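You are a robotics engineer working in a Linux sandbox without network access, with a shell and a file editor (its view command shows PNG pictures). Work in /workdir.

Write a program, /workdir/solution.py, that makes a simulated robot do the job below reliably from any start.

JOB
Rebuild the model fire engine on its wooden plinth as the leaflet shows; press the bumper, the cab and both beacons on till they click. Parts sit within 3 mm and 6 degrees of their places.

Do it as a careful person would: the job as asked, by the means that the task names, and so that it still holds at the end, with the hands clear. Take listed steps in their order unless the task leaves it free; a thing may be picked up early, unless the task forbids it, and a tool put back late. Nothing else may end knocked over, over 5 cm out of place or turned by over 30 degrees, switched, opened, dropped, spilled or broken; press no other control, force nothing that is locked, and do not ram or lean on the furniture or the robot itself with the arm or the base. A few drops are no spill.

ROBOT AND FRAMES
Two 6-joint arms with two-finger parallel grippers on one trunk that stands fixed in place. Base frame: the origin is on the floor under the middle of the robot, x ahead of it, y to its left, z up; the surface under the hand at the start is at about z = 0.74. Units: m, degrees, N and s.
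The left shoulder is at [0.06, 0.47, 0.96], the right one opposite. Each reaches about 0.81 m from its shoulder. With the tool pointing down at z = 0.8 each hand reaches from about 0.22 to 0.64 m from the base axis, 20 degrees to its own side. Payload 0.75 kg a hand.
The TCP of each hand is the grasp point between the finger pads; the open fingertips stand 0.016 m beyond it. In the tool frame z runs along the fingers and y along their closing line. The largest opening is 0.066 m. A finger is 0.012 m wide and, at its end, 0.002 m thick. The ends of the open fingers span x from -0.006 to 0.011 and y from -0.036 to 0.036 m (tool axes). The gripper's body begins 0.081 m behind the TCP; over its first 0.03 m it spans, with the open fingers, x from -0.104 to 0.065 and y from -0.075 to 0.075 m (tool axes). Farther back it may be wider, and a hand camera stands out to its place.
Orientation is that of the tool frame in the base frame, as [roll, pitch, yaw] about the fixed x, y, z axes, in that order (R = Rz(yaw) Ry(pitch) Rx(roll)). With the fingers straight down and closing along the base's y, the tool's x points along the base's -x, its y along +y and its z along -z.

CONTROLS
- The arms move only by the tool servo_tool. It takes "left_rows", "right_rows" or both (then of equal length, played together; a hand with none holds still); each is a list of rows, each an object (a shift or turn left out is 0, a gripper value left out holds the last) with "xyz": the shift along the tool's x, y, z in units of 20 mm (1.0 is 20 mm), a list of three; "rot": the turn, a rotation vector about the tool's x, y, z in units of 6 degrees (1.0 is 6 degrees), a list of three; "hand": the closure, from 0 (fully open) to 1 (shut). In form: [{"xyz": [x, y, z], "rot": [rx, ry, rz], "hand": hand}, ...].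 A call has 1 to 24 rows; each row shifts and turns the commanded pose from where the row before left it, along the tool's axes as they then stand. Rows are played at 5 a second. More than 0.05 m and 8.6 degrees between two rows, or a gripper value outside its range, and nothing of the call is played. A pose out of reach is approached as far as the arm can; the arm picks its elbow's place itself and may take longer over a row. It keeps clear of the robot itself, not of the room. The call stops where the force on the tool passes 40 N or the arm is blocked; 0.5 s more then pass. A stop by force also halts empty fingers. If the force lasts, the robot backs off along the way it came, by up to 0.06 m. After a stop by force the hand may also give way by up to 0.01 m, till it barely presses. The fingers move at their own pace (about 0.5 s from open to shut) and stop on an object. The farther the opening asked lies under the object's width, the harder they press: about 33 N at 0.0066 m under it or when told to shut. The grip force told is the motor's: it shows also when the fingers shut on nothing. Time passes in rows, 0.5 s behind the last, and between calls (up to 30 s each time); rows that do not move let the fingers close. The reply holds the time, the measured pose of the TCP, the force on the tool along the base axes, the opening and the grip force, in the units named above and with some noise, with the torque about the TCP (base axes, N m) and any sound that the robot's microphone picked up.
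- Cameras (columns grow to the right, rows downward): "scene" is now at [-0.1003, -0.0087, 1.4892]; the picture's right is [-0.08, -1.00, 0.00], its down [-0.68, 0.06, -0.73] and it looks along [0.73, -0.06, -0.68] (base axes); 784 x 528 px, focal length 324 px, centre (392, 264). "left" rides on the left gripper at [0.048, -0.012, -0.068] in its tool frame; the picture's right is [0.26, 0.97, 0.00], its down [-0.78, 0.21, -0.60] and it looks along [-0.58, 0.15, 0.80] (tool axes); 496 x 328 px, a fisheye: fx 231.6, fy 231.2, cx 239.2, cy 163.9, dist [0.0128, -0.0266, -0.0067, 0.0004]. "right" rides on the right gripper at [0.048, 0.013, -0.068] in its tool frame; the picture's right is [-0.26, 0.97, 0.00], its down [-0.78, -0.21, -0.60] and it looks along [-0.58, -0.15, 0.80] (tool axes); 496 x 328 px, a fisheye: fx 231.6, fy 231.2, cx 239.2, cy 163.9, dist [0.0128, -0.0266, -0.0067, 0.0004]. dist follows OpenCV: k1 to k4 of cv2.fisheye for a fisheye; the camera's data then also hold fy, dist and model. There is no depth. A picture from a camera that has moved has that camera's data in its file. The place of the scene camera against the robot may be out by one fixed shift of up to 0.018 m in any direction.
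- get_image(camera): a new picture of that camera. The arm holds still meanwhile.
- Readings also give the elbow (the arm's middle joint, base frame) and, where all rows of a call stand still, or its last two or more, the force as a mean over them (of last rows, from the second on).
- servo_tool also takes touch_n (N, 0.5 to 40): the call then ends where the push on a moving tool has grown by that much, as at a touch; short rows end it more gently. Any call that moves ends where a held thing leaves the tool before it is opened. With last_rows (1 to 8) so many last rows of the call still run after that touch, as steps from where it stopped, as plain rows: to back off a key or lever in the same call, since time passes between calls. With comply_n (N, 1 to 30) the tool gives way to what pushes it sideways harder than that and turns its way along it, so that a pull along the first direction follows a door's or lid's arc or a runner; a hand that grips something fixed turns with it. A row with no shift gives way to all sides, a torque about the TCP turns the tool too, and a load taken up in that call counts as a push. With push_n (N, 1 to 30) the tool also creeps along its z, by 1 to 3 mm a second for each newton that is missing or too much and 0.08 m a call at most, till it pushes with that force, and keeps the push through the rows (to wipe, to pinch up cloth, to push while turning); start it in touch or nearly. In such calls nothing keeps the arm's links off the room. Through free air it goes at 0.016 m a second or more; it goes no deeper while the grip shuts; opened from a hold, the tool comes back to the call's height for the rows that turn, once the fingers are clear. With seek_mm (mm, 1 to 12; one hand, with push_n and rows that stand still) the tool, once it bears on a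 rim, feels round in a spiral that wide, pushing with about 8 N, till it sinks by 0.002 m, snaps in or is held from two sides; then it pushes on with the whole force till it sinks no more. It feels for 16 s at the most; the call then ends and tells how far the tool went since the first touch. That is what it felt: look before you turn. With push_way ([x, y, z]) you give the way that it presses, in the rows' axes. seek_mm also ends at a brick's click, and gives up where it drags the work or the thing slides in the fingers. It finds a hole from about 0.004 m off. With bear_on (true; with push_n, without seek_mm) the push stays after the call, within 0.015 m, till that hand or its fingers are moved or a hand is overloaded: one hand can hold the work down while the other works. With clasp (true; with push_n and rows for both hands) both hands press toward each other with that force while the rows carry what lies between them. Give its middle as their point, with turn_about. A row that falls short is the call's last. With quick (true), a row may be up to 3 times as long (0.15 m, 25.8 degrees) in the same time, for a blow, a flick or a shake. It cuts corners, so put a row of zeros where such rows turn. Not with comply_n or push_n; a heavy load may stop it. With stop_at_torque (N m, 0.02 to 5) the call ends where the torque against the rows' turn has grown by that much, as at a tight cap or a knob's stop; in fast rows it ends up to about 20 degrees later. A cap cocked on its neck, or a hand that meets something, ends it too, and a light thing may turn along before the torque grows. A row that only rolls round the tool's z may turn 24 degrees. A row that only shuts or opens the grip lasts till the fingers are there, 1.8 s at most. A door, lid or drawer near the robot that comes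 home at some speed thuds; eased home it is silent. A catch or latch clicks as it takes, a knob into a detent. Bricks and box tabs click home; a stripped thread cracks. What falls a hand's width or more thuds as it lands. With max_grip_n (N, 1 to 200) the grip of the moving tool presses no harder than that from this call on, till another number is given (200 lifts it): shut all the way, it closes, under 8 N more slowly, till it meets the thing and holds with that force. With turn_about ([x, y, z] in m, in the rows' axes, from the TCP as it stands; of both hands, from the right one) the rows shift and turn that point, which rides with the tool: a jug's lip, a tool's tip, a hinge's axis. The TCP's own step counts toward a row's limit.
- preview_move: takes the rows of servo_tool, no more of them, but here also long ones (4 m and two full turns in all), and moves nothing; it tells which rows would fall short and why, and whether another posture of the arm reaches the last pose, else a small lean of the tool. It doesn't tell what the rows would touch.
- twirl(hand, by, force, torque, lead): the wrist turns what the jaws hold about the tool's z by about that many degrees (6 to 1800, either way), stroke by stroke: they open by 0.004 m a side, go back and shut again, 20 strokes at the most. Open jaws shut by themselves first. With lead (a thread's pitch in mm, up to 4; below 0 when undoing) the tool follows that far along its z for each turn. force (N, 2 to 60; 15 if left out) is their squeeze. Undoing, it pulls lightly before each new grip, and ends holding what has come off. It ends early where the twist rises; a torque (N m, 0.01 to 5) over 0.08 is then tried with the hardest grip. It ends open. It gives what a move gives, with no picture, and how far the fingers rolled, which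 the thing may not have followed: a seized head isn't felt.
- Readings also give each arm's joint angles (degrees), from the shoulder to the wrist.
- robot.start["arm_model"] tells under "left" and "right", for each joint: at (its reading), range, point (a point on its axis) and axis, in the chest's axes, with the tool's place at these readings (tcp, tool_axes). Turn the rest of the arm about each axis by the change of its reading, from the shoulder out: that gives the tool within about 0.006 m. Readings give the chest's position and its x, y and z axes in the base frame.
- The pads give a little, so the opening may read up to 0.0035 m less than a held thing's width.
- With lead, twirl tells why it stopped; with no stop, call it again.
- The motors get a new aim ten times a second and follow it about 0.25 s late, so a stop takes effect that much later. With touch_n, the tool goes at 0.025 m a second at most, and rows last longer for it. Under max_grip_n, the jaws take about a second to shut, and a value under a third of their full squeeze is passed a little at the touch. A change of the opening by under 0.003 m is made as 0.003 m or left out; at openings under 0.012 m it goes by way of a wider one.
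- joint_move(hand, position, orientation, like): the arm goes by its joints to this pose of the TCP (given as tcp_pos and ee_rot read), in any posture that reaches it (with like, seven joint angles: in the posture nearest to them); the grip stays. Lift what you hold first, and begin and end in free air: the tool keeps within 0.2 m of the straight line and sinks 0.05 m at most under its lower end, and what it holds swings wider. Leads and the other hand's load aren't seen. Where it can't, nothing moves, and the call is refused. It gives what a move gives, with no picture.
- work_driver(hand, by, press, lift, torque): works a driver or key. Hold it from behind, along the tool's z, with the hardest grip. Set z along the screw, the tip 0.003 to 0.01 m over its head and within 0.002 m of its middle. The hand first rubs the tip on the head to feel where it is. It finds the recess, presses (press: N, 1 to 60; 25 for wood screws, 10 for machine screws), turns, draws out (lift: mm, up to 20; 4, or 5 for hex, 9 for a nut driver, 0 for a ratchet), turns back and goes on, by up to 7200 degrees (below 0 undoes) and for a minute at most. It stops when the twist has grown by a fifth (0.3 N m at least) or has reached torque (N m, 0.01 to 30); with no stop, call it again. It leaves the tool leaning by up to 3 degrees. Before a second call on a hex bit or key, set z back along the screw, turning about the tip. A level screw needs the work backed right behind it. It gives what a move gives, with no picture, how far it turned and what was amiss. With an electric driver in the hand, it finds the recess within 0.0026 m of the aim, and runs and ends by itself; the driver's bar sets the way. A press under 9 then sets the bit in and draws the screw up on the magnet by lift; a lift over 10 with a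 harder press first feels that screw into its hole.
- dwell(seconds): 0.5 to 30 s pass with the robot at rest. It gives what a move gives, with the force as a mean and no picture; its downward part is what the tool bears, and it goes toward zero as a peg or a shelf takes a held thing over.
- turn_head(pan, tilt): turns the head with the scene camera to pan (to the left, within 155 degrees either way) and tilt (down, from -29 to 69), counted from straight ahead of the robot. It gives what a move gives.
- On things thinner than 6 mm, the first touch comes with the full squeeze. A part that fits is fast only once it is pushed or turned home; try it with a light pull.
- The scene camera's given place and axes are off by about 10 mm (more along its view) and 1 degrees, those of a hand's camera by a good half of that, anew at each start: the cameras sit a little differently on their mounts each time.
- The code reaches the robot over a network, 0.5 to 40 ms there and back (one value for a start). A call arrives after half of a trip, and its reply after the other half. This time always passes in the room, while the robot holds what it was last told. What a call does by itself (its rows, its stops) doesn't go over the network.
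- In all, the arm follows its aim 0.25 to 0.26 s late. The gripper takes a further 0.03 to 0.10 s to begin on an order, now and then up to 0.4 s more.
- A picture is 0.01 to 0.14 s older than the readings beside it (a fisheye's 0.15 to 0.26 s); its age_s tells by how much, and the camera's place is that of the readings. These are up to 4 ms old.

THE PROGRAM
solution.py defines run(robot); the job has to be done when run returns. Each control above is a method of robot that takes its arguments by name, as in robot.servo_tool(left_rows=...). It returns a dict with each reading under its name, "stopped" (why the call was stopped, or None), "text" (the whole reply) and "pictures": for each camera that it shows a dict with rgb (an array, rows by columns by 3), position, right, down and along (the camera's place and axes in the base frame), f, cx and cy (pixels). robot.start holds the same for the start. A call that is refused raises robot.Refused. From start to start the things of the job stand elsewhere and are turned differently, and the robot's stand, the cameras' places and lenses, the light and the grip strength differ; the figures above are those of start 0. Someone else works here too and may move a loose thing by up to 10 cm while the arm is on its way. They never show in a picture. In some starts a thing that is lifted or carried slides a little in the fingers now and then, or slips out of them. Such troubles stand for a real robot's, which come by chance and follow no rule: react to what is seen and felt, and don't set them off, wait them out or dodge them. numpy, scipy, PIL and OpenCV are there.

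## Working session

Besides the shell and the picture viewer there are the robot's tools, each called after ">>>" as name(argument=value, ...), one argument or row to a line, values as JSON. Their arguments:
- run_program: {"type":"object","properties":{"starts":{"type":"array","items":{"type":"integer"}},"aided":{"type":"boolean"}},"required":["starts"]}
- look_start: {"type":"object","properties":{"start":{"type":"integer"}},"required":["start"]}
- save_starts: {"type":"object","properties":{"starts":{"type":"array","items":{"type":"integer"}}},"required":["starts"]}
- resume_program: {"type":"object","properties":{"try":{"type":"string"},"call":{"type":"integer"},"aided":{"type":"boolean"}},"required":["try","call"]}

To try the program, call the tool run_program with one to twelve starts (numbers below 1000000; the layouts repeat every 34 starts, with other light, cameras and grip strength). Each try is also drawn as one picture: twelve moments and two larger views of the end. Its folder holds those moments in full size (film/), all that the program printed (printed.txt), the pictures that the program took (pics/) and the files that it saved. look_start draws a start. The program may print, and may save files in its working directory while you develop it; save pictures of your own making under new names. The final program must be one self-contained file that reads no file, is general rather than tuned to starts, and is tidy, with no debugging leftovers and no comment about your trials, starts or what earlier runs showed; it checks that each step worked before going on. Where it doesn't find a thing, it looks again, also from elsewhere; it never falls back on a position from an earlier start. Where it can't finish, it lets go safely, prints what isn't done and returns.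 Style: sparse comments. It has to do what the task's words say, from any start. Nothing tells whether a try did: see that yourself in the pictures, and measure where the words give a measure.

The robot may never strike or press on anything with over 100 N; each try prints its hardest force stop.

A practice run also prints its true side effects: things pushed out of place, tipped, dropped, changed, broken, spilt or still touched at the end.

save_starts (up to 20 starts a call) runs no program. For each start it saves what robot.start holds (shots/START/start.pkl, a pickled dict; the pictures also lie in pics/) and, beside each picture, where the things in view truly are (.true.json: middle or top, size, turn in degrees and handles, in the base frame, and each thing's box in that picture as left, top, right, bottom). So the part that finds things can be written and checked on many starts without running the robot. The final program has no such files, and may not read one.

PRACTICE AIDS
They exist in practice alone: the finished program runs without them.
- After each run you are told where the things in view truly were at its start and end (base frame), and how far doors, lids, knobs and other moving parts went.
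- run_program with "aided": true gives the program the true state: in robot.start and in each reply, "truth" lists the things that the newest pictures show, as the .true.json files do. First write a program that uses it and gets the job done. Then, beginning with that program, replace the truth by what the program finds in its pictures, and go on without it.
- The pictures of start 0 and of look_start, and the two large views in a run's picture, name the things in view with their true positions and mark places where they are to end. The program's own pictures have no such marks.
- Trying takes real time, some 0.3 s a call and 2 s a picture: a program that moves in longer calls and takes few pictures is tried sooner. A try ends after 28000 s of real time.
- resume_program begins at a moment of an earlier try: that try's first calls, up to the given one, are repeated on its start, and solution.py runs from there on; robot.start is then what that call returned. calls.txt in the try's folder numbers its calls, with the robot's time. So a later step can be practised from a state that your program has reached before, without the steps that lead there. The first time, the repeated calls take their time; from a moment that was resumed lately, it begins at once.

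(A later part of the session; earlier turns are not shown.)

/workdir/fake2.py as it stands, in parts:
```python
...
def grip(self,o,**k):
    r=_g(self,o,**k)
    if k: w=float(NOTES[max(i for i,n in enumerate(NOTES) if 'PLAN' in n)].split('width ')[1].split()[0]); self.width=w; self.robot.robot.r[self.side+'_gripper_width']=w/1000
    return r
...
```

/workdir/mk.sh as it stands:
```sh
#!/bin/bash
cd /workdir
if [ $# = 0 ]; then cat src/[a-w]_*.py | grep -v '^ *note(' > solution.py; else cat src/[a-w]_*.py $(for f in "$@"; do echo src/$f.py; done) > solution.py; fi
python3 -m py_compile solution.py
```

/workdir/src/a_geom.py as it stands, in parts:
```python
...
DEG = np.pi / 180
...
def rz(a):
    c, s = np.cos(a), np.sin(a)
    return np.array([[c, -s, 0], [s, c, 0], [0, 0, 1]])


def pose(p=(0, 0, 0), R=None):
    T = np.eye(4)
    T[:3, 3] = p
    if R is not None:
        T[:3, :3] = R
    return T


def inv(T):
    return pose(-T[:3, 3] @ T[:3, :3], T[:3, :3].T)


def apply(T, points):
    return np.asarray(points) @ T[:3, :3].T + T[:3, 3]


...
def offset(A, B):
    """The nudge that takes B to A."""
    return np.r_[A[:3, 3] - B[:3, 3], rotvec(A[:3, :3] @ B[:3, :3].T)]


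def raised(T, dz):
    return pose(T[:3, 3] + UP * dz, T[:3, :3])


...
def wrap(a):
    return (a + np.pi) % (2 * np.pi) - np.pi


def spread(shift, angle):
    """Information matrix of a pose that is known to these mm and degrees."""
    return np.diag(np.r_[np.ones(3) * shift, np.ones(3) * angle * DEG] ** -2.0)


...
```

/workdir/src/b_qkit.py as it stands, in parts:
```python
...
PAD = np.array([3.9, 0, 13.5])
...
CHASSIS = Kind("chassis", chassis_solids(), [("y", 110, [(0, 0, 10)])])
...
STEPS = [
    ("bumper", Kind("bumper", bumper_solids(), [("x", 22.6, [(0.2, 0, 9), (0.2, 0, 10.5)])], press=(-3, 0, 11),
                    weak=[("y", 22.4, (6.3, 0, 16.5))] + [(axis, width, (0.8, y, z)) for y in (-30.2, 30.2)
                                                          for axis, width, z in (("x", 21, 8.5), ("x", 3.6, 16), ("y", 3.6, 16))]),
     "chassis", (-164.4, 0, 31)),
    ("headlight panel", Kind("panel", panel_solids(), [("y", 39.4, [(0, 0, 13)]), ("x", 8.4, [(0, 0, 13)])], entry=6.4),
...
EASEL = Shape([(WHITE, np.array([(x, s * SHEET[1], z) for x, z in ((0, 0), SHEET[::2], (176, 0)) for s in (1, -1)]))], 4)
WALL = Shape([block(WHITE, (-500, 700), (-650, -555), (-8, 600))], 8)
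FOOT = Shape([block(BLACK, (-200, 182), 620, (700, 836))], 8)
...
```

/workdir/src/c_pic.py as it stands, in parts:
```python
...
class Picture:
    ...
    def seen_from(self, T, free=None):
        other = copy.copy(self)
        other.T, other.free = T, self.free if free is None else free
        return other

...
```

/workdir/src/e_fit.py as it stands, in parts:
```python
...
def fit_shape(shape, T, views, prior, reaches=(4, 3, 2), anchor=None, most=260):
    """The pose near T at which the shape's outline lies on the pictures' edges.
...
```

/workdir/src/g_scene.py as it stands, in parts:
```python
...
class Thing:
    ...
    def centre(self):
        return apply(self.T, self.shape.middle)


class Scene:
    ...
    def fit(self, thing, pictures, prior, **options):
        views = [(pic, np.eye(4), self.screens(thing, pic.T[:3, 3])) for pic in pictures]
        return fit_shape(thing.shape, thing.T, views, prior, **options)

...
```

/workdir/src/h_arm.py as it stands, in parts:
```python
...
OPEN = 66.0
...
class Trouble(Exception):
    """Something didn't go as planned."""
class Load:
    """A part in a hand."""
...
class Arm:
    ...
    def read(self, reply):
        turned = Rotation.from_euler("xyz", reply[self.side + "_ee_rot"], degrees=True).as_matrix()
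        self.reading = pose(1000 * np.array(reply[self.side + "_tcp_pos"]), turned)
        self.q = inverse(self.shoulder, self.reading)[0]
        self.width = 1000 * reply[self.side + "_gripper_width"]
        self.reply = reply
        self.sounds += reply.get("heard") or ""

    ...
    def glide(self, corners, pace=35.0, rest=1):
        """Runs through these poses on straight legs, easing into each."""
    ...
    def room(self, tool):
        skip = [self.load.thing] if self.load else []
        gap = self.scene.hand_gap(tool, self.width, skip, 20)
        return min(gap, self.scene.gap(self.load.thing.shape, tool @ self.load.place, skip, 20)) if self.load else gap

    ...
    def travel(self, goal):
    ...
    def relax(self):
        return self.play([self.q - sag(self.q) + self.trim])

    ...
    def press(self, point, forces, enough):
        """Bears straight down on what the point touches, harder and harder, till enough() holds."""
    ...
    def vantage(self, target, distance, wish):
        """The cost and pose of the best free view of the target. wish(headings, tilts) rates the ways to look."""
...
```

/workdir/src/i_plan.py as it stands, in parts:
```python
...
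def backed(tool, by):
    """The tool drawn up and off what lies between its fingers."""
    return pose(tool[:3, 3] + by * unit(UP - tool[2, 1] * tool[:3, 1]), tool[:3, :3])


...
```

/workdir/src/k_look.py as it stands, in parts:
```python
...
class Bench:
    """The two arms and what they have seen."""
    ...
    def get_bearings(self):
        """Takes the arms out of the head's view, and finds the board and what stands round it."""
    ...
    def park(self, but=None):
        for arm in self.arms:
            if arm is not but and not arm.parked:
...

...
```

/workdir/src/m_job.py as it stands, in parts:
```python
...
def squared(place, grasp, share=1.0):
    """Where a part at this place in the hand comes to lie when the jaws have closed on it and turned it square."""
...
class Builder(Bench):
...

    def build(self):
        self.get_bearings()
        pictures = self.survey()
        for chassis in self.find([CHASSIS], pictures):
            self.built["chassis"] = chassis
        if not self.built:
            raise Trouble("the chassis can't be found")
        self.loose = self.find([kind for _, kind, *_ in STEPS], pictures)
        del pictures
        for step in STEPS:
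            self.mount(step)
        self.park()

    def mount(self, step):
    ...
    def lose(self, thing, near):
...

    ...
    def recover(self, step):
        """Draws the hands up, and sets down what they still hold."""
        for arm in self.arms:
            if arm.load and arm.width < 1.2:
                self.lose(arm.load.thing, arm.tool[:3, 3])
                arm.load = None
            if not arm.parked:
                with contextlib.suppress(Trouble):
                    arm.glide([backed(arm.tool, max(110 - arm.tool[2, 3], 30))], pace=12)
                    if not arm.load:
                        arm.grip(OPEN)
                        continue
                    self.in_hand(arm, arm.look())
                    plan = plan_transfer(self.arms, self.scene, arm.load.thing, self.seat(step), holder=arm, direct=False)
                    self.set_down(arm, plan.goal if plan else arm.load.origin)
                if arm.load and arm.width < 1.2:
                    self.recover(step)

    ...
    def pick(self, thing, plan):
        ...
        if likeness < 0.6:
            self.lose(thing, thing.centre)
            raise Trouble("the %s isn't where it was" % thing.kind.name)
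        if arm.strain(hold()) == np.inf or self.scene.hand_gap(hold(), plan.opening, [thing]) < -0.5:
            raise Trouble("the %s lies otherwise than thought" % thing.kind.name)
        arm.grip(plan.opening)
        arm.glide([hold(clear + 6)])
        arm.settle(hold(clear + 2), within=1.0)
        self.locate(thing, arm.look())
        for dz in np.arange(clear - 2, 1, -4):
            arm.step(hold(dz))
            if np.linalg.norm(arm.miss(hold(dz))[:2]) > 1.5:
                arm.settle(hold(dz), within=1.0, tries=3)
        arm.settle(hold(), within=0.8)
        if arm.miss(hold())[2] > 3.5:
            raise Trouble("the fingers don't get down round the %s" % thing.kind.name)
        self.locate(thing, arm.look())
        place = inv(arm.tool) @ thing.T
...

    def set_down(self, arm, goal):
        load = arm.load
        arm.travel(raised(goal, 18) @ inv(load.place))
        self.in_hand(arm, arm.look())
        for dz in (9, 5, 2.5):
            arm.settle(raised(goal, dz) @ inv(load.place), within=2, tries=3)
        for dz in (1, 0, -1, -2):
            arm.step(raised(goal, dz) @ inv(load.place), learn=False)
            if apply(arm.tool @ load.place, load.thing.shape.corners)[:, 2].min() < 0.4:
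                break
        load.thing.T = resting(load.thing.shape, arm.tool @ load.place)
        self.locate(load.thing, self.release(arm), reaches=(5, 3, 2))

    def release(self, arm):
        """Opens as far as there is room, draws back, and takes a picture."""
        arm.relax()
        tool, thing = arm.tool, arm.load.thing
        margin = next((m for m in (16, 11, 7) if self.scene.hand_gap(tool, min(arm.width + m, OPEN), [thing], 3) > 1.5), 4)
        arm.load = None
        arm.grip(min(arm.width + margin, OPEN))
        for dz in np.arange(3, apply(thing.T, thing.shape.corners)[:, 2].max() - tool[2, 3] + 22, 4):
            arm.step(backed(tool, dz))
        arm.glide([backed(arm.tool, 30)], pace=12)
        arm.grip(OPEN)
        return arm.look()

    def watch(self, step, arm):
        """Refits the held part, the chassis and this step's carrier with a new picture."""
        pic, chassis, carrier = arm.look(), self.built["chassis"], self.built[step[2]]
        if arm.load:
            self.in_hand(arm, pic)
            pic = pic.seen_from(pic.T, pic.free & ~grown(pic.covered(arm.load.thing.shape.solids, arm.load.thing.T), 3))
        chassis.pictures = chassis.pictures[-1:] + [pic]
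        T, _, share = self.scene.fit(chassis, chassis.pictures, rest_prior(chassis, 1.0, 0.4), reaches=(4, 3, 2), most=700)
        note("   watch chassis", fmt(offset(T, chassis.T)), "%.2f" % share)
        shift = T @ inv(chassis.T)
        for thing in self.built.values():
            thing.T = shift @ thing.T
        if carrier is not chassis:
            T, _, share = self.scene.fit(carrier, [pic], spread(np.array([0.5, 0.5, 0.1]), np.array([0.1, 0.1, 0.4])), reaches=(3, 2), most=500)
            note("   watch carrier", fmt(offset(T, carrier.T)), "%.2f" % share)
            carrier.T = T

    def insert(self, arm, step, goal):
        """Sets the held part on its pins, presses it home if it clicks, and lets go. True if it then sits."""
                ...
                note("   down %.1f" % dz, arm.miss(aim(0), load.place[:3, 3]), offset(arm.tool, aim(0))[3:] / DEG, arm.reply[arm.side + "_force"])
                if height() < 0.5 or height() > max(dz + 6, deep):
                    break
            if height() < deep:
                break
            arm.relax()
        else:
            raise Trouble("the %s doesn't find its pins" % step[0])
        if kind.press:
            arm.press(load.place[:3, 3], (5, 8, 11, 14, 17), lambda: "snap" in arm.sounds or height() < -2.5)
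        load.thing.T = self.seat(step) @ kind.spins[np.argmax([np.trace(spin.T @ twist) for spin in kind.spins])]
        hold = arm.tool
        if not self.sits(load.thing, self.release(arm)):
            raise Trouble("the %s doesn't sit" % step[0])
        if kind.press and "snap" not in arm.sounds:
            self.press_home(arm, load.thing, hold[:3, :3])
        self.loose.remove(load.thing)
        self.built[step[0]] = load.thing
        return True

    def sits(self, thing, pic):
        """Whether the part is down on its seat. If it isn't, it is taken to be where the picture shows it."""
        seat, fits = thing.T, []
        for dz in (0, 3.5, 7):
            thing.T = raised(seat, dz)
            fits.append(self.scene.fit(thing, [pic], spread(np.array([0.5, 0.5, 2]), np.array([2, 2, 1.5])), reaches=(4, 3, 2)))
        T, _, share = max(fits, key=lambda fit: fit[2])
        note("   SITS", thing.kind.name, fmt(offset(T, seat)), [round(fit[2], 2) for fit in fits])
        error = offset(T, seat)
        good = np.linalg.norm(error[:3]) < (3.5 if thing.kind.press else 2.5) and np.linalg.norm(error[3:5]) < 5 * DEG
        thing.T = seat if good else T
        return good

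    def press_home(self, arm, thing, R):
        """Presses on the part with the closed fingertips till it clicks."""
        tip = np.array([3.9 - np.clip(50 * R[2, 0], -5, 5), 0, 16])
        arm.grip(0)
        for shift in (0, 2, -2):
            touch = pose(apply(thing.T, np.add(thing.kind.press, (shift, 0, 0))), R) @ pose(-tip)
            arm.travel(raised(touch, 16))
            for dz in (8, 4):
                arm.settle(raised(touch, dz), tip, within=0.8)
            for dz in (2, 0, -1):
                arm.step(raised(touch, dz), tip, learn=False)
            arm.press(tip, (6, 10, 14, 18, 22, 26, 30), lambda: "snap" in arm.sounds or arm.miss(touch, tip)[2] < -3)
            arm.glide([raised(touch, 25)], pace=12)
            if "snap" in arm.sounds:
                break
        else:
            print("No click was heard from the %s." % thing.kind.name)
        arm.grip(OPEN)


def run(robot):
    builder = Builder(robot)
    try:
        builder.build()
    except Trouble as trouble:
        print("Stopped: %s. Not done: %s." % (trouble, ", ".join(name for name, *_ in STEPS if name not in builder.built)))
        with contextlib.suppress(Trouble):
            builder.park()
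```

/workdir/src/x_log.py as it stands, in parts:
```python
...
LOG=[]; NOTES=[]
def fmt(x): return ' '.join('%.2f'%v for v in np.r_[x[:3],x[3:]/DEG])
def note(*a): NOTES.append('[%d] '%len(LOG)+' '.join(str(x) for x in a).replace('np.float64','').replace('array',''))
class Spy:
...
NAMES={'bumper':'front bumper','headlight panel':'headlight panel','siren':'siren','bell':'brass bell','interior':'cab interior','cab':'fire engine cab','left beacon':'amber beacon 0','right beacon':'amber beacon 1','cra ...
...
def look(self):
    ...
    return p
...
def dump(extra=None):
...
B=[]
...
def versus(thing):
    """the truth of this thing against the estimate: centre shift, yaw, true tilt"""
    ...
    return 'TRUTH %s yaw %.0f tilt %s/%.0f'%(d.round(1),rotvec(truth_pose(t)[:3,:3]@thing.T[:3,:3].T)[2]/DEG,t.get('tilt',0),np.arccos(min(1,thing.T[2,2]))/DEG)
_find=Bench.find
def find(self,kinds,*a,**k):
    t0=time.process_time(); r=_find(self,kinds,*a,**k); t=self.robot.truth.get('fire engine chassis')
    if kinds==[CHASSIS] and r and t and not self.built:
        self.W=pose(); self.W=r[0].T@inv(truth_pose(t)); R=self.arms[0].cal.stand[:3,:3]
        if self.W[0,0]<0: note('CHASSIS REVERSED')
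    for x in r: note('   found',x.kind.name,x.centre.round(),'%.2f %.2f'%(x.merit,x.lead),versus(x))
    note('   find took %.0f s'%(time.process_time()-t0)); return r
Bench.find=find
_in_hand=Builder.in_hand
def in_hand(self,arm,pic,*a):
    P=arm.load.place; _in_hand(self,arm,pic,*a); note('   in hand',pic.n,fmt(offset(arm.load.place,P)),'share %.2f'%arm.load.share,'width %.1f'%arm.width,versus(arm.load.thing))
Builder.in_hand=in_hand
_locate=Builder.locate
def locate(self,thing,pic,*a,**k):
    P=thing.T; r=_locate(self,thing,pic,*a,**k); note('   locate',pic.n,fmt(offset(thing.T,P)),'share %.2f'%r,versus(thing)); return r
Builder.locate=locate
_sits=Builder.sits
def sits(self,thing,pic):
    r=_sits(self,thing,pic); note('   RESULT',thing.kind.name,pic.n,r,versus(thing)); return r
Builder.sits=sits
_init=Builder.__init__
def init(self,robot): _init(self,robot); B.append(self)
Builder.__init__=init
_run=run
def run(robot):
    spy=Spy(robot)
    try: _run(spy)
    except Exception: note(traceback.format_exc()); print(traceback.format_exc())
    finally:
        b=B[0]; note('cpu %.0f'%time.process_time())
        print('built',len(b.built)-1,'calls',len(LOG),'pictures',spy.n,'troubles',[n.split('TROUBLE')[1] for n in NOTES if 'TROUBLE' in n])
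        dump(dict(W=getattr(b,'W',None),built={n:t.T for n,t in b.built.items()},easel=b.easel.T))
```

```bash
cd /workdir && python3 - <<'EOF'
import re
p='src/m_job.py'; s=open(p).read()
def rep(a,b,cnt=1):
    global s
    assert a in s, a
    s=s.replace(a,b,cnt)
rep('''    def build(self):
        self.get_bearings()''','''    def look_round(self):
        self.get_bearings()''')
rep('''        del pictures
        for step in STEPS:
            self.mount(step)
        self.park()
''','''
    def build(self):
        for step in STEPS:
            if step[0] not in self.built:
                self.mount(step)
        self.park()
''')
rep('''        builder.build()
''','''        builder.look_round()
        builder.build()
''')
rep('''                    arm.glide([backed(arm.tool, max(110 - arm.tool[2, 3], 30))], pace=12)
''','''                    if arm.room(arm.tool) < 15:
                        arm.glide([backed(arm.tool, 35)], pace=12)
''')
a=s.index("        self.locate(thing, arm.look())\n        place = inv(arm.tool)"); b=s.index("    def set_down")
s=s[:a]+'''        arm.relax()
        arm.grip(0, max_grip_n=25)
        note("   gripped", arm.width, arm.reply[arm.side + "_grasp_force"])
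        if arm.width < 1.2 or abs(arm.width - plan.width) > 3 + 0.5 * plan.width * (plan.goal is None):
            arm.grip(plan.opening)
            self.lose(thing, thing.centre)
            raise Trouble("the grip on the %s missed" % thing.kind.name)
        pic = arm.look()
        place = inv(arm.tool) @ thing.T
        place[1, 3] -= apply(place @ plan.grasp, PAD)[1]
        fits = []
        for share in (0, 0.33, 0.67, 1) if plan.goal is None else [0 if thing.kind.round else 1]:
            thing.T = arm.tool @ squared(place, plan.grasp, share)
            doubt = (1.5, 4) if plan.goal is None else (np.array([0.7, 0.7, 0.2]), np.array([0.5, 0.5, 1]))
            fits.append(self.scene.fit(thing, [pic], spread(*doubt)))
        thing.T, _, share = max(fits, key=lambda fit: fit[2])
        arm.load, thing.pictures = Load(thing, inv(arm.tool) @ thing.T, arm.width), []
        note("   held", pic.n, fmt(offset(arm.load.place, place)), "%.2f" % share)
        arm.glide([raised(arm.tool, 25)], pace=12)
        if plan.goal is None:
            self.in_hand(arm, arm.look())

    def in_hand(self, arm, pic):
        """Refits the held part, and looks farther if it may have slid or turned between the pads."""
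        load, view = arm.load, [(pic.seen_from(arm.mount), np.eye(4), [])]
        load.place, _, load.share = fit_shape(load.thing.shape, load.place, view, spread(np.array([0.3, 0.2, 0.2]), 0.5), (3, 2))
        load.thing.T = arm.tool @ load.place

'''+s[b:]
rep('''        self.locate(load.thing, self.release(arm), reaches=(5, 3, 2))''','''        self.release(arm)
        self.locate(load.thing, arm.look(), reaches=(5, 3, 2))''')
rep('''        """Opens as far as there is room, draws back, and takes a picture."""''','''        """Opens as far as there is room, and draws back."""''')
rep('''        arm.grip(OPEN)
        return arm.look()
''','''        arm.grip(OPEN)
''')
rep('''            thing.T = shift @ thing.T
''','''            thing.T = T if thing is chassis else shift @ thing.T
''')
a=s.index("        if kind.press:\n            arm.press(load"); b=s.index("    def press_home")
s=s[:a]+'''        load.thing.T = self.seat(step) @ kind.spins[np.argmax([np.trace(spin.T @ twist) for spin in kind.spins])]
        hold = arm.tool
        self.release(arm)
        if not self.sits(arm, load.thing):
            raise Trouble("the %s doesn't sit" % step[0])
        if kind.press and not arm.sounds.endswith("snap"):
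            self.press_home(arm, load.thing, hold[:3, :3])
        self.loose.remove(load.thing)
        self.built[step[0]] = load.thing
        return True

    def sits(self, arm, thing):
        """Whether the part is down on its seat. If it isn't, it is taken to be where a picture from the side shows it."""
        heading = np.arctan2(-arm.tool[1, 0], -arm.tool[0, 0])
        _, tool = arm.vantage(thing.centre, max(110, thing.shape.radius + 40), lambda headings, tilts: (
            wrap(headings - heading) / 1.2) ** 2 + ((tilts - 45 * DEG) / 0.2) ** 2)
        if tool is not None:
            arm.travel(tool)
        pic, seat, fits = arm.look(), thing.T, []
        for dz in (0, 2, 4, 7):
            thing.T = raised(seat, dz)
            fits.append(self.scene.fit(thing, [pic], spread(np.array([0.4, 0.4, 0.6]), np.array([1, 1, 1])), reaches=(3, 2)))
        T, _, share = max(fits, key=lambda fit: fit[2] - 0.015 * (fit[0] - seat)[2, 3])
        note("   SITS", thing.kind.name, fmt(offset(T, seat)), [round(fit[2], 2) for fit in fits])
        error = offset(T, seat)
        good = np.linalg.norm(error[:3]) < (4.5 if thing.kind.press else 3) and np.linalg.norm(error[3:5]) < 5 * DEG
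        thing.T = seat if good else T
        return good

'''+s[b:]
rep('''            arm.press(tip, (6, 10, 14, 18, 22, 26, 30), lambda: "snap" in arm.sounds or''','''            arm.press(tip, (6, 10, 14, 18, 22, 26, 30), lambda: arm.sounds.endswith("snap") or''')
rep('''            if "snap" in arm.sounds:''','''            if arm.sounds.endswith("snap"):''')
open(p,'w').write(s)

p='src/x_log.py'; s=open(p).read()
a=s.index("_find=Bench.find"); 
s=s[:a]+'''_find=Bench.find
def find(self,kinds,*a,**k):
    t0=time.process_time(); r=_find(self,kinds,*a,**k); tr=self.robot.truth
    if len(kinds)==16 and tr:
        ok=[x for x in r if x.kind.name!='beacon' and NAMES[next(n for n,k,*_ in STEPS if k is x.kind)] in tr]
        A=np.array([tr[NAMES[next(n for n,k,*_ in STEPS if k is x.kind)]]['centre'] for x in ok])*1000; Q=np.array([x.centre for x in ok]); keep=np.ones(len(A),bool)
        for lim in (20,5,2.5,0):
            a=A[keep]-A[keep].mean(0); b=Q[keep]-Q[keep].mean(0)
            th=np.arctan2((a[:,0]*b[:,1]-a[:,1]*b[:,0]).sum(),(a[:,:2]*b[:,:2]).sum()); self.W=pose(Q[keep].mean(0)-rz(th)@A[keep].mean(0),rz(th))
            e=np.linalg.norm(apply(self.W,A)-Q,axis=1); keep=e<max(lim,np.median(e)*2)
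    for x in r:
        if len(kinds)<16 or x.merit<1.2 or x.lead<.15 or tr and x in ok and e[ok.index(x)]>2.5: note('   found',x.kind.name,x.centre.round(),'%.2f %.2f'%(x.merit,x.lead),versus(x))
    note('   find took %.0f s'%(time.process_time()-t0)); return r
Bench.find=find
_in_hand=Builder.in_hand
def in_hand(self,arm,pic,*a):
    P=arm.load.place; _in_hand(self,arm,pic,*a); note('   in hand',pic.n,fmt(offset(arm.load.place,P)),'share %.2f'%arm.load.share,'width %.1f'%arm.width,versus(arm.load.thing))
Builder.in_hand=in_hand
_locate=Builder.locate
def locate(self,thing,pic,*a,**k):
    P=thing.T; r=_locate(self,thing,pic,*a,**k); note('   locate',pic.n,fmt(offset(thing.T,P)),'share %.2f'%r,versus(thing)); return r
Builder.locate=locate
_sits=Builder.sits
def sits(self,arm,thing):
    r=_sits(self,arm,thing); note('   RESULT',thing.kind.name,self.robot.n,r,versus(thing)); return r
Builder.sits=sits
_init=Builder.__init__
def init(self,robot): _init(self,robot); B.append(self)
Builder.__init__=init
CKPT={}; ALLKINDS={k.name:k for k in [CHASSIS]+[s[1] for s in STEPS]}
def checkpoint(b,tag):
    ts=b.scene.things
    CKPT[len(LOG)]=copy.deepcopy(dict(tag=tag,arms=[{k:(vars(v) if k=='cal' else v) for k,v in vars(a).items() if k not in('robot','scene','load')} for a in b.arms],
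        loads=[a.load and dict(vars(a.load),thing=ts.index(a.load.thing)) for a in b.arms],
        things=[(t.kind and t.kind.name,t.T) for t in ts],built={n:ts.index(t) for n,t in b.built.items()},loose=[ts.index(t) for t in b.loose],
        lost=[(k.name,x) for k,x in b.lost],midline=b.scene.midline,W=getattr(b,'W',None),truth=b.robot.truth))
    note('CKPT',tag)
def restore(b,c):
    for a,d in zip(b.arms,c['arms']):
        vars(a.cal).update(d.pop('cal')); vars(a).update(d)
    fixed=[b.scene.board.shape,EASEL,WALL,FOOT]
    ts=b.scene.things=[Thing(ALLKINDS[k].shape,T,ALLKINDS[k]) if k else Thing(fixed[i],T) for i,(k,T) in enumerate(c['things'])]
    b.scene.board,b.easel,b.scene.midline,b.W,b.robot.truth=ts[0],ts[1],c['midline'],c['W'],c['truth']
    b.built={n:ts[i] for n,i in c['built'].items()}; b.loose=[ts[i] for i in c['loose']]; b.lost=[(ALLKINDS[k],x) for k,x in c['lost']]
    for a,l in zip(b.arms,c['loads']):
        if l: a.load=Load.__new__(Load); vars(a.load).update(l,thing=ts[l['thing']])
_transfer=Builder.transfer
def transfer(self,step,*a): checkpoint(self,step[0]); return _transfer(self,step,*a)
Builder.transfer=transfer
_press_home=Builder.press_home
def press_home(self,arm,thing,*a): checkpoint(self,'press '+thing.kind.name); return _press_home(self,arm,thing,*a)
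Builder.press_home=press_home
RESUME=None; EXPERIMENT=None
_run=run
def run(robot):
    spy=Spy(robot)
    try:
        if RESUME:
            start,cs=pickle.load(open('/workdir/runs/%s/ckpt.pkl'%RESUME[0],'rb')); spy.start=start; b=Builder(spy); restore(b,cs[RESUME[1]]); LOG.extend([('old',{},{})]*RESUME[1])
            (EXPERIMENT or Builder.build)(b)
        else: _run(spy)
    except Exception: note(traceback.format_exc()); print(traceback.format_exc()[-600:])
    finally:
        b=B[0]; note('cpu %.0f'%time.process_time())
        print('built',len(b.built)-1,'calls',len(LOG),'pictures',spy.n,'troubles',[n.split('TROUBLE')[1] for n in NOTES if 'TROUBLE' in n])
        dump(dict(W=getattr(b,'W',None),built={n:t.T for n,t in b.built.items()},easel=b.easel.T))
        pickle.dump((spy.start,CKPT),open('ckpt.pkl','wb'))
'''
open(p,'w').write(s)
EOF
cat fake2.py | head -70; ./mk.sh x_log && time python3 fake2.py 18 2>&1 | tail -5
```

```text
# dry run with the scene given: checks the job code for slips of the pen
import sys; src=open('/workdir/fake.py').read().replace('run(Fake(int(sys.argv[1])))',''); exec(src)
import os; sys.path.insert(0,'/workdir'); os.chdir('/workdir'); import lay
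W,P=lay.layout(int(sys.argv[1])); os.chdir('/tmp/fk'); real=ns['Scene'].detect; calls=[]
def detect(self,kinds,pics):
    calls.append(1); out=[]
    if len(calls)==2: return []
    for n,k,*_ in STEPS+[('chassis',CHASSIS)]:
        if list(Counter(kinds).elements()).count(k)>[t.kind for t in out].count(k):
            t=Thing(k.shape,resting(k.shape,P.get(n,pose((-100,30*len(out)-300,0)))),k); t.lead=1 if len(calls)>3 or n!='siren' else 0; out.append(t); self.things.append(t)
    return out
ns['Scene'].detect=detect; ns['Scene'].likeness=lambda *a:1.; ns['fit_shape']=lambda shape,T,*a,**k:(T,np.eye(6),.8)
_g=ns['Arm'].grip
def grip(self,o,**k):
    r=_g(self,o,**k)
    if k: w=float(NOTES[max(i for i,n in enumerate(NOTES) if 'PLAN' in n)].split('width ')[1].split()[0]); self.width=w; self.robot.robot.r[self.side+'_gripper_width']=w/1000
    return r
ns['Arm'].grip=grip; ns['stiction']=lambda q:np.zeros(6)
run(Fake(int(sys.argv[1])))
No click was heard from the bumper.
No click was heard from the cab.
No click was heard from the beacon.
No click was heard from the beacon.
built 16 calls 952 pictures 126 troubles []
real	0m31.314s
user	0m30.772s
sys	0m0.596s
```

>>> run_program(
  starts=[18,10,25,6],
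  aided=true,
)

```text
start 18: the program ran to its end; ended at 1540 s after 1487 calls; force stops 0; side effects: none; picture: runs/017_start18/film.png
truly, at the start (base frame, m): fire engine chassis middle [0.49, -0.066, 0.784], turned -89.0 degrees; headlight panel middle [0.621, 0.234, 0.749], turned 25.0 degrees; brass bell middle [0.527, 0.259, 0.756], turned -149.0 degrees; siren middle [0.549, 0.298, 0.758], turned -23.0 degrees; cab interior middle [0.287, 0.248, 0.765], turned -125.0 degrees; engine cover middle [0.407, 0.217, 0.761], turned -32.0 degrees; tool locker middle [0.549, -0.384, 0.755], turned 104.0 degrees; yellow ladder middle [0.496, -0.385, 0.755], turned 102.0 degrees; boom cradle middle [0.353, -0.438, 0.767], turned -2.0 degrees; boom turret middle [0.357, -0.361, 0.764], turned 132.0 degrees; main boom middle [0.38, -0.072, 0.758], turned -87.0 degrees; basket boom middle [0.311, -0.083, 0.754], turned -88.0 degrees; rescue basket middle [0.483, -0.475, 0.76], turned 131.0 degrees; front bumper middle [0.501, 0.196, 0.756], turned -93.0 degrees; fire engine cab middle [0.38, 0.343, 0.778], turned -33.0 degrees; amber beacon middle [0.347, 0.175, 0.755], turned 139.0 degrees
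truly, at the end (base frame, m): fire engine chassis middle [0.491, -0.066, 0.784], turned -90.0 degrees; headlight panel middle [0.49, 0.091, 0.8], turned -90.0 degrees; siren middle [0.46, 0.096, 0.8], turned -90.0 degrees; cab interior middle [0.491, 0.055, 0.801], turned -90.0 degrees; engine cover middle [0.491, -0.009, 0.809], turned 90.0 degrees; tool locker middle [0.463, -0.107, 0.819], turned -90.0 degrees; boom cradle middle [0.396, -0.018, 0.754], turned 83.0 degrees; boom turret middle [0.492, -0.196, 0.828], turned 90.0 degrees; main boom middle [0.49, -0.092, 0.838], turned 90.0 degrees; basket boom middle [0.493, -0.127, 0.855], turned -89.0 degrees; rescue basket middle [0.495, -0.225, 0.873], turned -89.0 degrees; front bumper middle [0.49, 0.098, 0.788], turned -90.0 degrees; fire engine cab middle [0.49, 0.046, 0.814], turned -90.0 degrees; amber beacon middle [0.506, 0.056, 0.845], turned 9.0 degrees; amber beacon middle [0.474, 0.056, 0.845], turned 103.0 degrees
built 16 calls 1487 pictures 153 troubles [" main boom the main boom doesn't sit", " main boom the main boom isn't where it was"]

start 10: the program ran to its end; ended at 2824 s after 3089 calls; force stops 0; side effects: none; picture: runs/017_start10/film.png
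truly, at the start (base frame, m): fire engine chassis middle [0.461, -0.097, 0.784], turned -90.0 degrees; headlight panel middle [0.568, 0.27, 0.755], turned 93.0 degrees; brass bell middle [0.46, 0.176, 0.756], turned -31.0 degrees; siren middle [0.555, -0.064, 0.758], turned -91.0 degrees; cab interior middle [0.333, 0.226, 0.765], turned 89.0 degrees; engine cover middle [0.271, 0.146, 0.761], turned -15.0 degrees; tool locker middle [0.53, -0.481, 0.755], turned 55.0 degrees; yellow ladder middle [0.444, -0.392, 0.755], turned -88.0 degrees; boom cradle middle [0.357, -0.282, 0.767], turned 15.0 degrees; boom turret middle [0.349, -0.532, 0.764], turned -152.0 degrees; main boom middle [0.351, -0.102, 0.758], turned -88.0 degrees; basket boom middle [0.281, -0.112, 0.754], turned -89.0 degrees; rescue basket middle [0.278, -0.482, 0.76], turned -172.0 degrees; front bumper middle [0.55, 0.201, 0.756], turned -155.0 degrees; fire engine cab middle [0.396, 0.319, 0.778], turned 162.0 degrees; amber beacon middle [0.322, 0.176, 0.755], turned 93.0 degrees
truly, at the end (base frame, m): fire engine chassis middle [0.463, -0.095, 0.784], turned -90.0 degrees; headlight panel middle [0.463, 0.062, 0.8], turned -90.0 degrees; brass bell middle [0.493, 0.068, 0.799], turned 36.0 degrees; siren middle [0.433, 0.068, 0.8], turned -90.0 degrees; cab interior middle [0.463, 0.026, 0.801], turned -90.0 degrees; engine cover middle [0.463, -0.038, 0.809], turned -90.0 degrees; tool locker middle [0.435, -0.135, 0.819], turned 90.0 degrees; boom cradle middle [0.463, -0.069, 0.831], turned -90.0 degrees; boom turret middle [0.463, -0.225, 0.828], turned -180.0 degrees; main boom middle [0.463, -0.14, 0.848], turned -90.0 degrees; basket boom middle [0.463, -0.157, 0.858], turned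 -90.0 degrees; rescue basket middle [0.279, -0.481, 0.76], turned -172.0 degrees; front bumper middle [0.463, 0.069, 0.788], turned -90.0 degrees; fire engine cab middle [0.463, 0.018, 0.814], turned -90.0 degrees; amber beacon middle [0.447, 0.027, 0.845], turned 155.0 degrees; amber beacon middle [0.479, 0.027, 0.845], turned -107.0 degrees
Stopped: the basket boom won't go on. Not done: basket boom, basket.
built 14 calls 3089 pictures 276 troubles [" locker the locker doesn't find its pins", " basket boom the basket boom doesn't sit", " basket boom the basket boom doesn't find its pins", ' basket boom the basket boom slipped out', " basket boom the basket boom doesn't sit", " basket boom the basket boom doesn't find its pins", " basket boom the basket boom doesn't sit", " basket boom the basket boom doesn't find its pins", " basket boom the basket boom doesn't sit", " basket boom the basket boom doesn't sit"]

start 25: the program ran to its end; ended at 1791 s after 1798 calls; force stops 0; side effects: none; picture: runs/017_start25/film.png
truly, at the start (base frame, m): fire engine chassis middle [0.504, -0.144, 0.784], turned -91.0 degrees; headlight panel middle [0.597, 0.2, 0.757], turned 133.0 degrees; brass bell middle [0.478, 0.171, 0.756], turned -22.0 degrees; siren middle [0.477, 0.075, 0.758], turned 154.0 degrees; cab interior middle [0.311, 0.139, 0.765], turned -46.0 degrees; engine cover middle [0.356, 0.065, 0.761], turned 34.0 degrees; tool locker middle [0.581, -0.483, 0.755], turned -22.0 degrees; yellow ladder middle [0.549, -0.395, 0.755], turned 14.0 degrees; boom cradle middle [0.392, -0.013, 0.767], turned 174.0 degrees; boom turret middle [0.439, -0.545, 0.764], turned -31.0 degrees; main boom middle [0.394, -0.147, 0.758], turned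 -89.0 degrees; basket boom middle [0.338, -0.143, 0.754], turned -100.0 degrees; rescue basket middle [0.33, -0.319, 0.76], turned 141.0 degrees; front bumper middle [0.596, 0.114, 0.756], turned -140.0 degrees; fire engine cab middle [0.503, 0.265, 0.778], turned 175.0 degrees; amber beacon middle [0.362, 0.285, 0.755], turned -67.0 degrees
truly, at the end (base frame, m): fire engine chassis middle [0.502, -0.145, 0.784], turned -92.0 degrees; headlight panel middle [0.508, 0.013, 0.8], turned -91.0 degrees; brass bell middle [0.538, 0.017, 0.799], turned -144.0 degrees; siren middle [0.479, 0.019, 0.8], turned -94.0 degrees; cab interior middle [0.507, -0.023, 0.801], turned -92.0 degrees; engine cover middle [0.504, -0.088, 0.809], turned 88.0 degrees; tool locker middle [0.473, -0.183, 0.819], turned 88.0 degrees; yellow ladder middle [0.529, -0.186, 0.819], turned 88.0 degrees; boom cradle middle [0.503, -0.119, 0.831], turned -92.0 degrees; boom turret middle [0.497, -0.275, 0.828], turned -2.0 degrees; main boom middle [0.501, -0.19, 0.848], turned -92.0 degrees; basket boom middle [0.5, -0.208, 0.858], turned -92.0 degrees; rescue basket middle [0.497, -0.308, 0.868], turned -92.0 degrees; front bumper middle [0.508, 0.019, 0.788], turned -92.0 degrees; fire engine cab middle [0.506, -0.032, 0.814], turned -92.0 degrees; amber beacon middle [0.491, -0.022, 0.845], turned 130.0 degrees
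built 16 calls 1798 pictures 159 troubles []

start 6: the program ran to its end; ended at 1278 s after 1271 calls; force stops 1, the hardest at 40 N; side effects: none; picture: runs/017_start6/film.png
truly, at the start (base frame, m): fire engine chassis middle [0.511, -0.047, 0.784], turned -90.0 degrees; headlight panel middle [0.711, 0.289, 0.749], turned -64.0 degrees; brass bell middle [0.573, 0.338, 0.756], turned 26.0 degrees; siren middle [0.507, 0.324, 0.758], turned -71.0 degrees; cab interior middle [0.42, 0.192, 0.765], turned -104.0 degrees; engine cover middle [0.315, 0.294, 0.761], turned 81.0 degrees; tool locker middle [0.624, -0.342, 0.753], turned 135.0 degrees; yellow ladder middle [0.509, -0.33, 0.755], turned 60.0 degrees; boom cradle middle [0.493, -0.463, 0.767], turned -11.0 degrees; boom turret middle [0.333, -0.27, 0.764], turned -28.0 degrees; main boom middle [0.401, -0.052, 0.758], turned -88.0 degrees; basket boom middle [0.318, -0.097, 0.754], turned 94.0 degrees; rescue basket middle [0.362, -0.344, 0.76], turned 179.0 degrees; front bumper middle [0.561, 0.262, 0.756], turned -120.0 degrees; fire engine cab middle [0.427, 0.278, 0.778], turned -40.0 degrees; amber beacon middle [0.36, 0.161, 0.755], turned 121.0 degrees
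truly, at the end (base frame, m): fire engine chassis middle [0.512, -0.047, 0.784], turned -90.0 degrees; headlight panel middle [0.512, 0.11, 0.8], turned -90.0 degrees; brass bell middle [0.542, 0.116, 0.799], turned 66.0 degrees; siren middle [0.482, 0.115, 0.8], turned -91.0 degrees; cab interior middle [0.512, 0.074, 0.801], turned -90.0 degrees; engine cover middle [0.512, 0.01, 0.809], turned 90.0 degrees; tool locker middle [0.484, -0.087, 0.819], turned -90.0 degrees; yellow ladder middle [0.54, -0.087, 0.819], turned 90.0 degrees; boom cradle middle [0.512, -0.021, 0.831], turned -90.0 degrees; boom turret middle [0.511, -0.178, 0.828], turned -90.0 degrees; main boom middle [0.512, -0.093, 0.848], turned -91.0 degrees; basket boom middle [0.512, -0.11, 0.858], turned -90.0 degrees; rescue basket middle [0.511, -0.21, 0.868], turned -91.0 degrees; front bumper middle [0.512, 0.116, 0.788], turned -90.0 degrees; fire engine cab middle [0.512, 0.065, 0.814], turned -90.0 degrees; amber beacon middle [0.528, 0.074, 0.845], turned 70.0 degrees
No click was heard from the cab.
built 16 calls 1271 pictures 130 troubles []
```

```bash
cd /workdir && cat > n.sh <<'EOF'
#!/bin/bash
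# n.sh RUN from-pattern to-pattern [exclude]
awk -v a="$2" -v b="$3" '$0~a{f=1} f&&$0~b&&!($0~a){exit} f' runs/$1/notes.txt | grep -vE "${4:-CKPT}" | cut -c1-${W:-165}
EOF
chmod +x n.sh; ./n.sh 017_start18 "PLAN cradle" "PLAN ladder" "CKPT|settle|watch"; for s in 18 10 25 6; do echo == $s; grep -E ">>" runs/017_start$s/notes.txt | cut -c1-150; done
```

```text
[862] PLAN cradle right cost 2.2 width 31.6 opening 47.6 [ -69.3  -371.9    18.98] -> [73.   25.48 64.03] True [-0.38  0.02 -0.92]
[865]    locate 95 -0.02 -0.01 0.00 0.00 -0.00 -0.26 share 0.72 TRUTH [0.2 1.3 0.3] yaw 0 tilt 0/0
[865]    likeness 1.76
[871]    locate 96 -0.03 0.04 -0.00 0.00 -0.01 -0.52 share 0.79 TRUTH [0.2 1.3 0.3] yaw 1 tilt 0/0
[881]    gripped 31.3 23.9
[883]    held 97 0.05 -0.02 0.02 -0.08 -0.03 0.05 0.66
[884]    astray -1.03 -0.04 0.75 0.03 -0.53 -0.10 [-0.82 -0.05  0.84]
[887]    in hand 98 0.02 -0.00 0.01 0.01 -0.03 -0.02 share 0.65 width 31.3 TRUTH [-0.6  0.3  0.8] yaw 0 tilt 0/0
[893]    in hand 99 -0.02 -0.01 -0.00 -0.01 0.03 -0.01 share 0.63 width 31.3 TRUTH [-0.3  0.1  0.5] yaw 1 tilt 0/0
[899]    down 7.8 [-0.12  0.53  8.25] [-0.05 -0.31  0.46] [0.4, 1.2, 3.4]
[900]    down 6.3 [ 0.53 -0.33  4.87] [-0.35  0.08  0.23] [-17.0, -12.8, 0.7]
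[901]    down 4.8 [ 0.33 -0.24  4.  ] [-0.17  0.09 -0.2 ] [19.8, 14.6, -4.1]
[902]    down 3.3 [ 0.48 -0.44  3.63] [ 0.03 -0.31  0.12] [19.6, 14.9, -2.7]
[903]    down 1.8 [ 0.85 -0.25  3.73] [ 0.03 -0.4   0.09] [2.0, 0.4, 4.3]
[904]    down 0.3 [ 0.46 -0.74  0.38] [-0.17 -0.12  0.1 ] [-10.3, -11.3, 1.0]
[917]    SITS cradle 0.04 -0.15 0.02 0.19 -0.08 0.14 [0.65, 0.54, 0.53, 0.48]
[917]    RESULT cradle 100 True TRUTH [0.1 0.  0.3] yaw 1 tilt 0/0
== 18
[171]    >> servo_tool None ['heard: snap']
[559]    >> servo_tool None ['heard: snap']
[669]    >> servo_tool None ['heard: snap']
[751]    >> servo_tool None ['heard: snap']
== 10
[233]    >> servo_tool None ['heard: snap']
[650]    >> servo_tool None ['heard: snap']
[720]    >> servo_tool None ['heard: snap']
[803]    >> servo_tool None ['heard: snap']
[2119]    >> servo_tool stopped in row 5 (right hand): the held thing left the tool; the commanded pose is now the measured one []
== 25
[164]    >> servo_tool None ['heard: snap']
[821]    >> servo_tool None ['heard: snap']
[928]    >> servo_tool None ['heard: snap']
[1049]    >> servo_tool None ['heard: snap']
== 6
[177]    >> servo_tool None ['heard: snap']
[509]    >> servo_tool stopped in row 2 (left hand): the force on the tool passed its limit at 40 N (the readings are from after the  []
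[628]    >> servo_tool None ['heard: snap, snap']
[711]    >> servo_tool None ['heard: snap']
```

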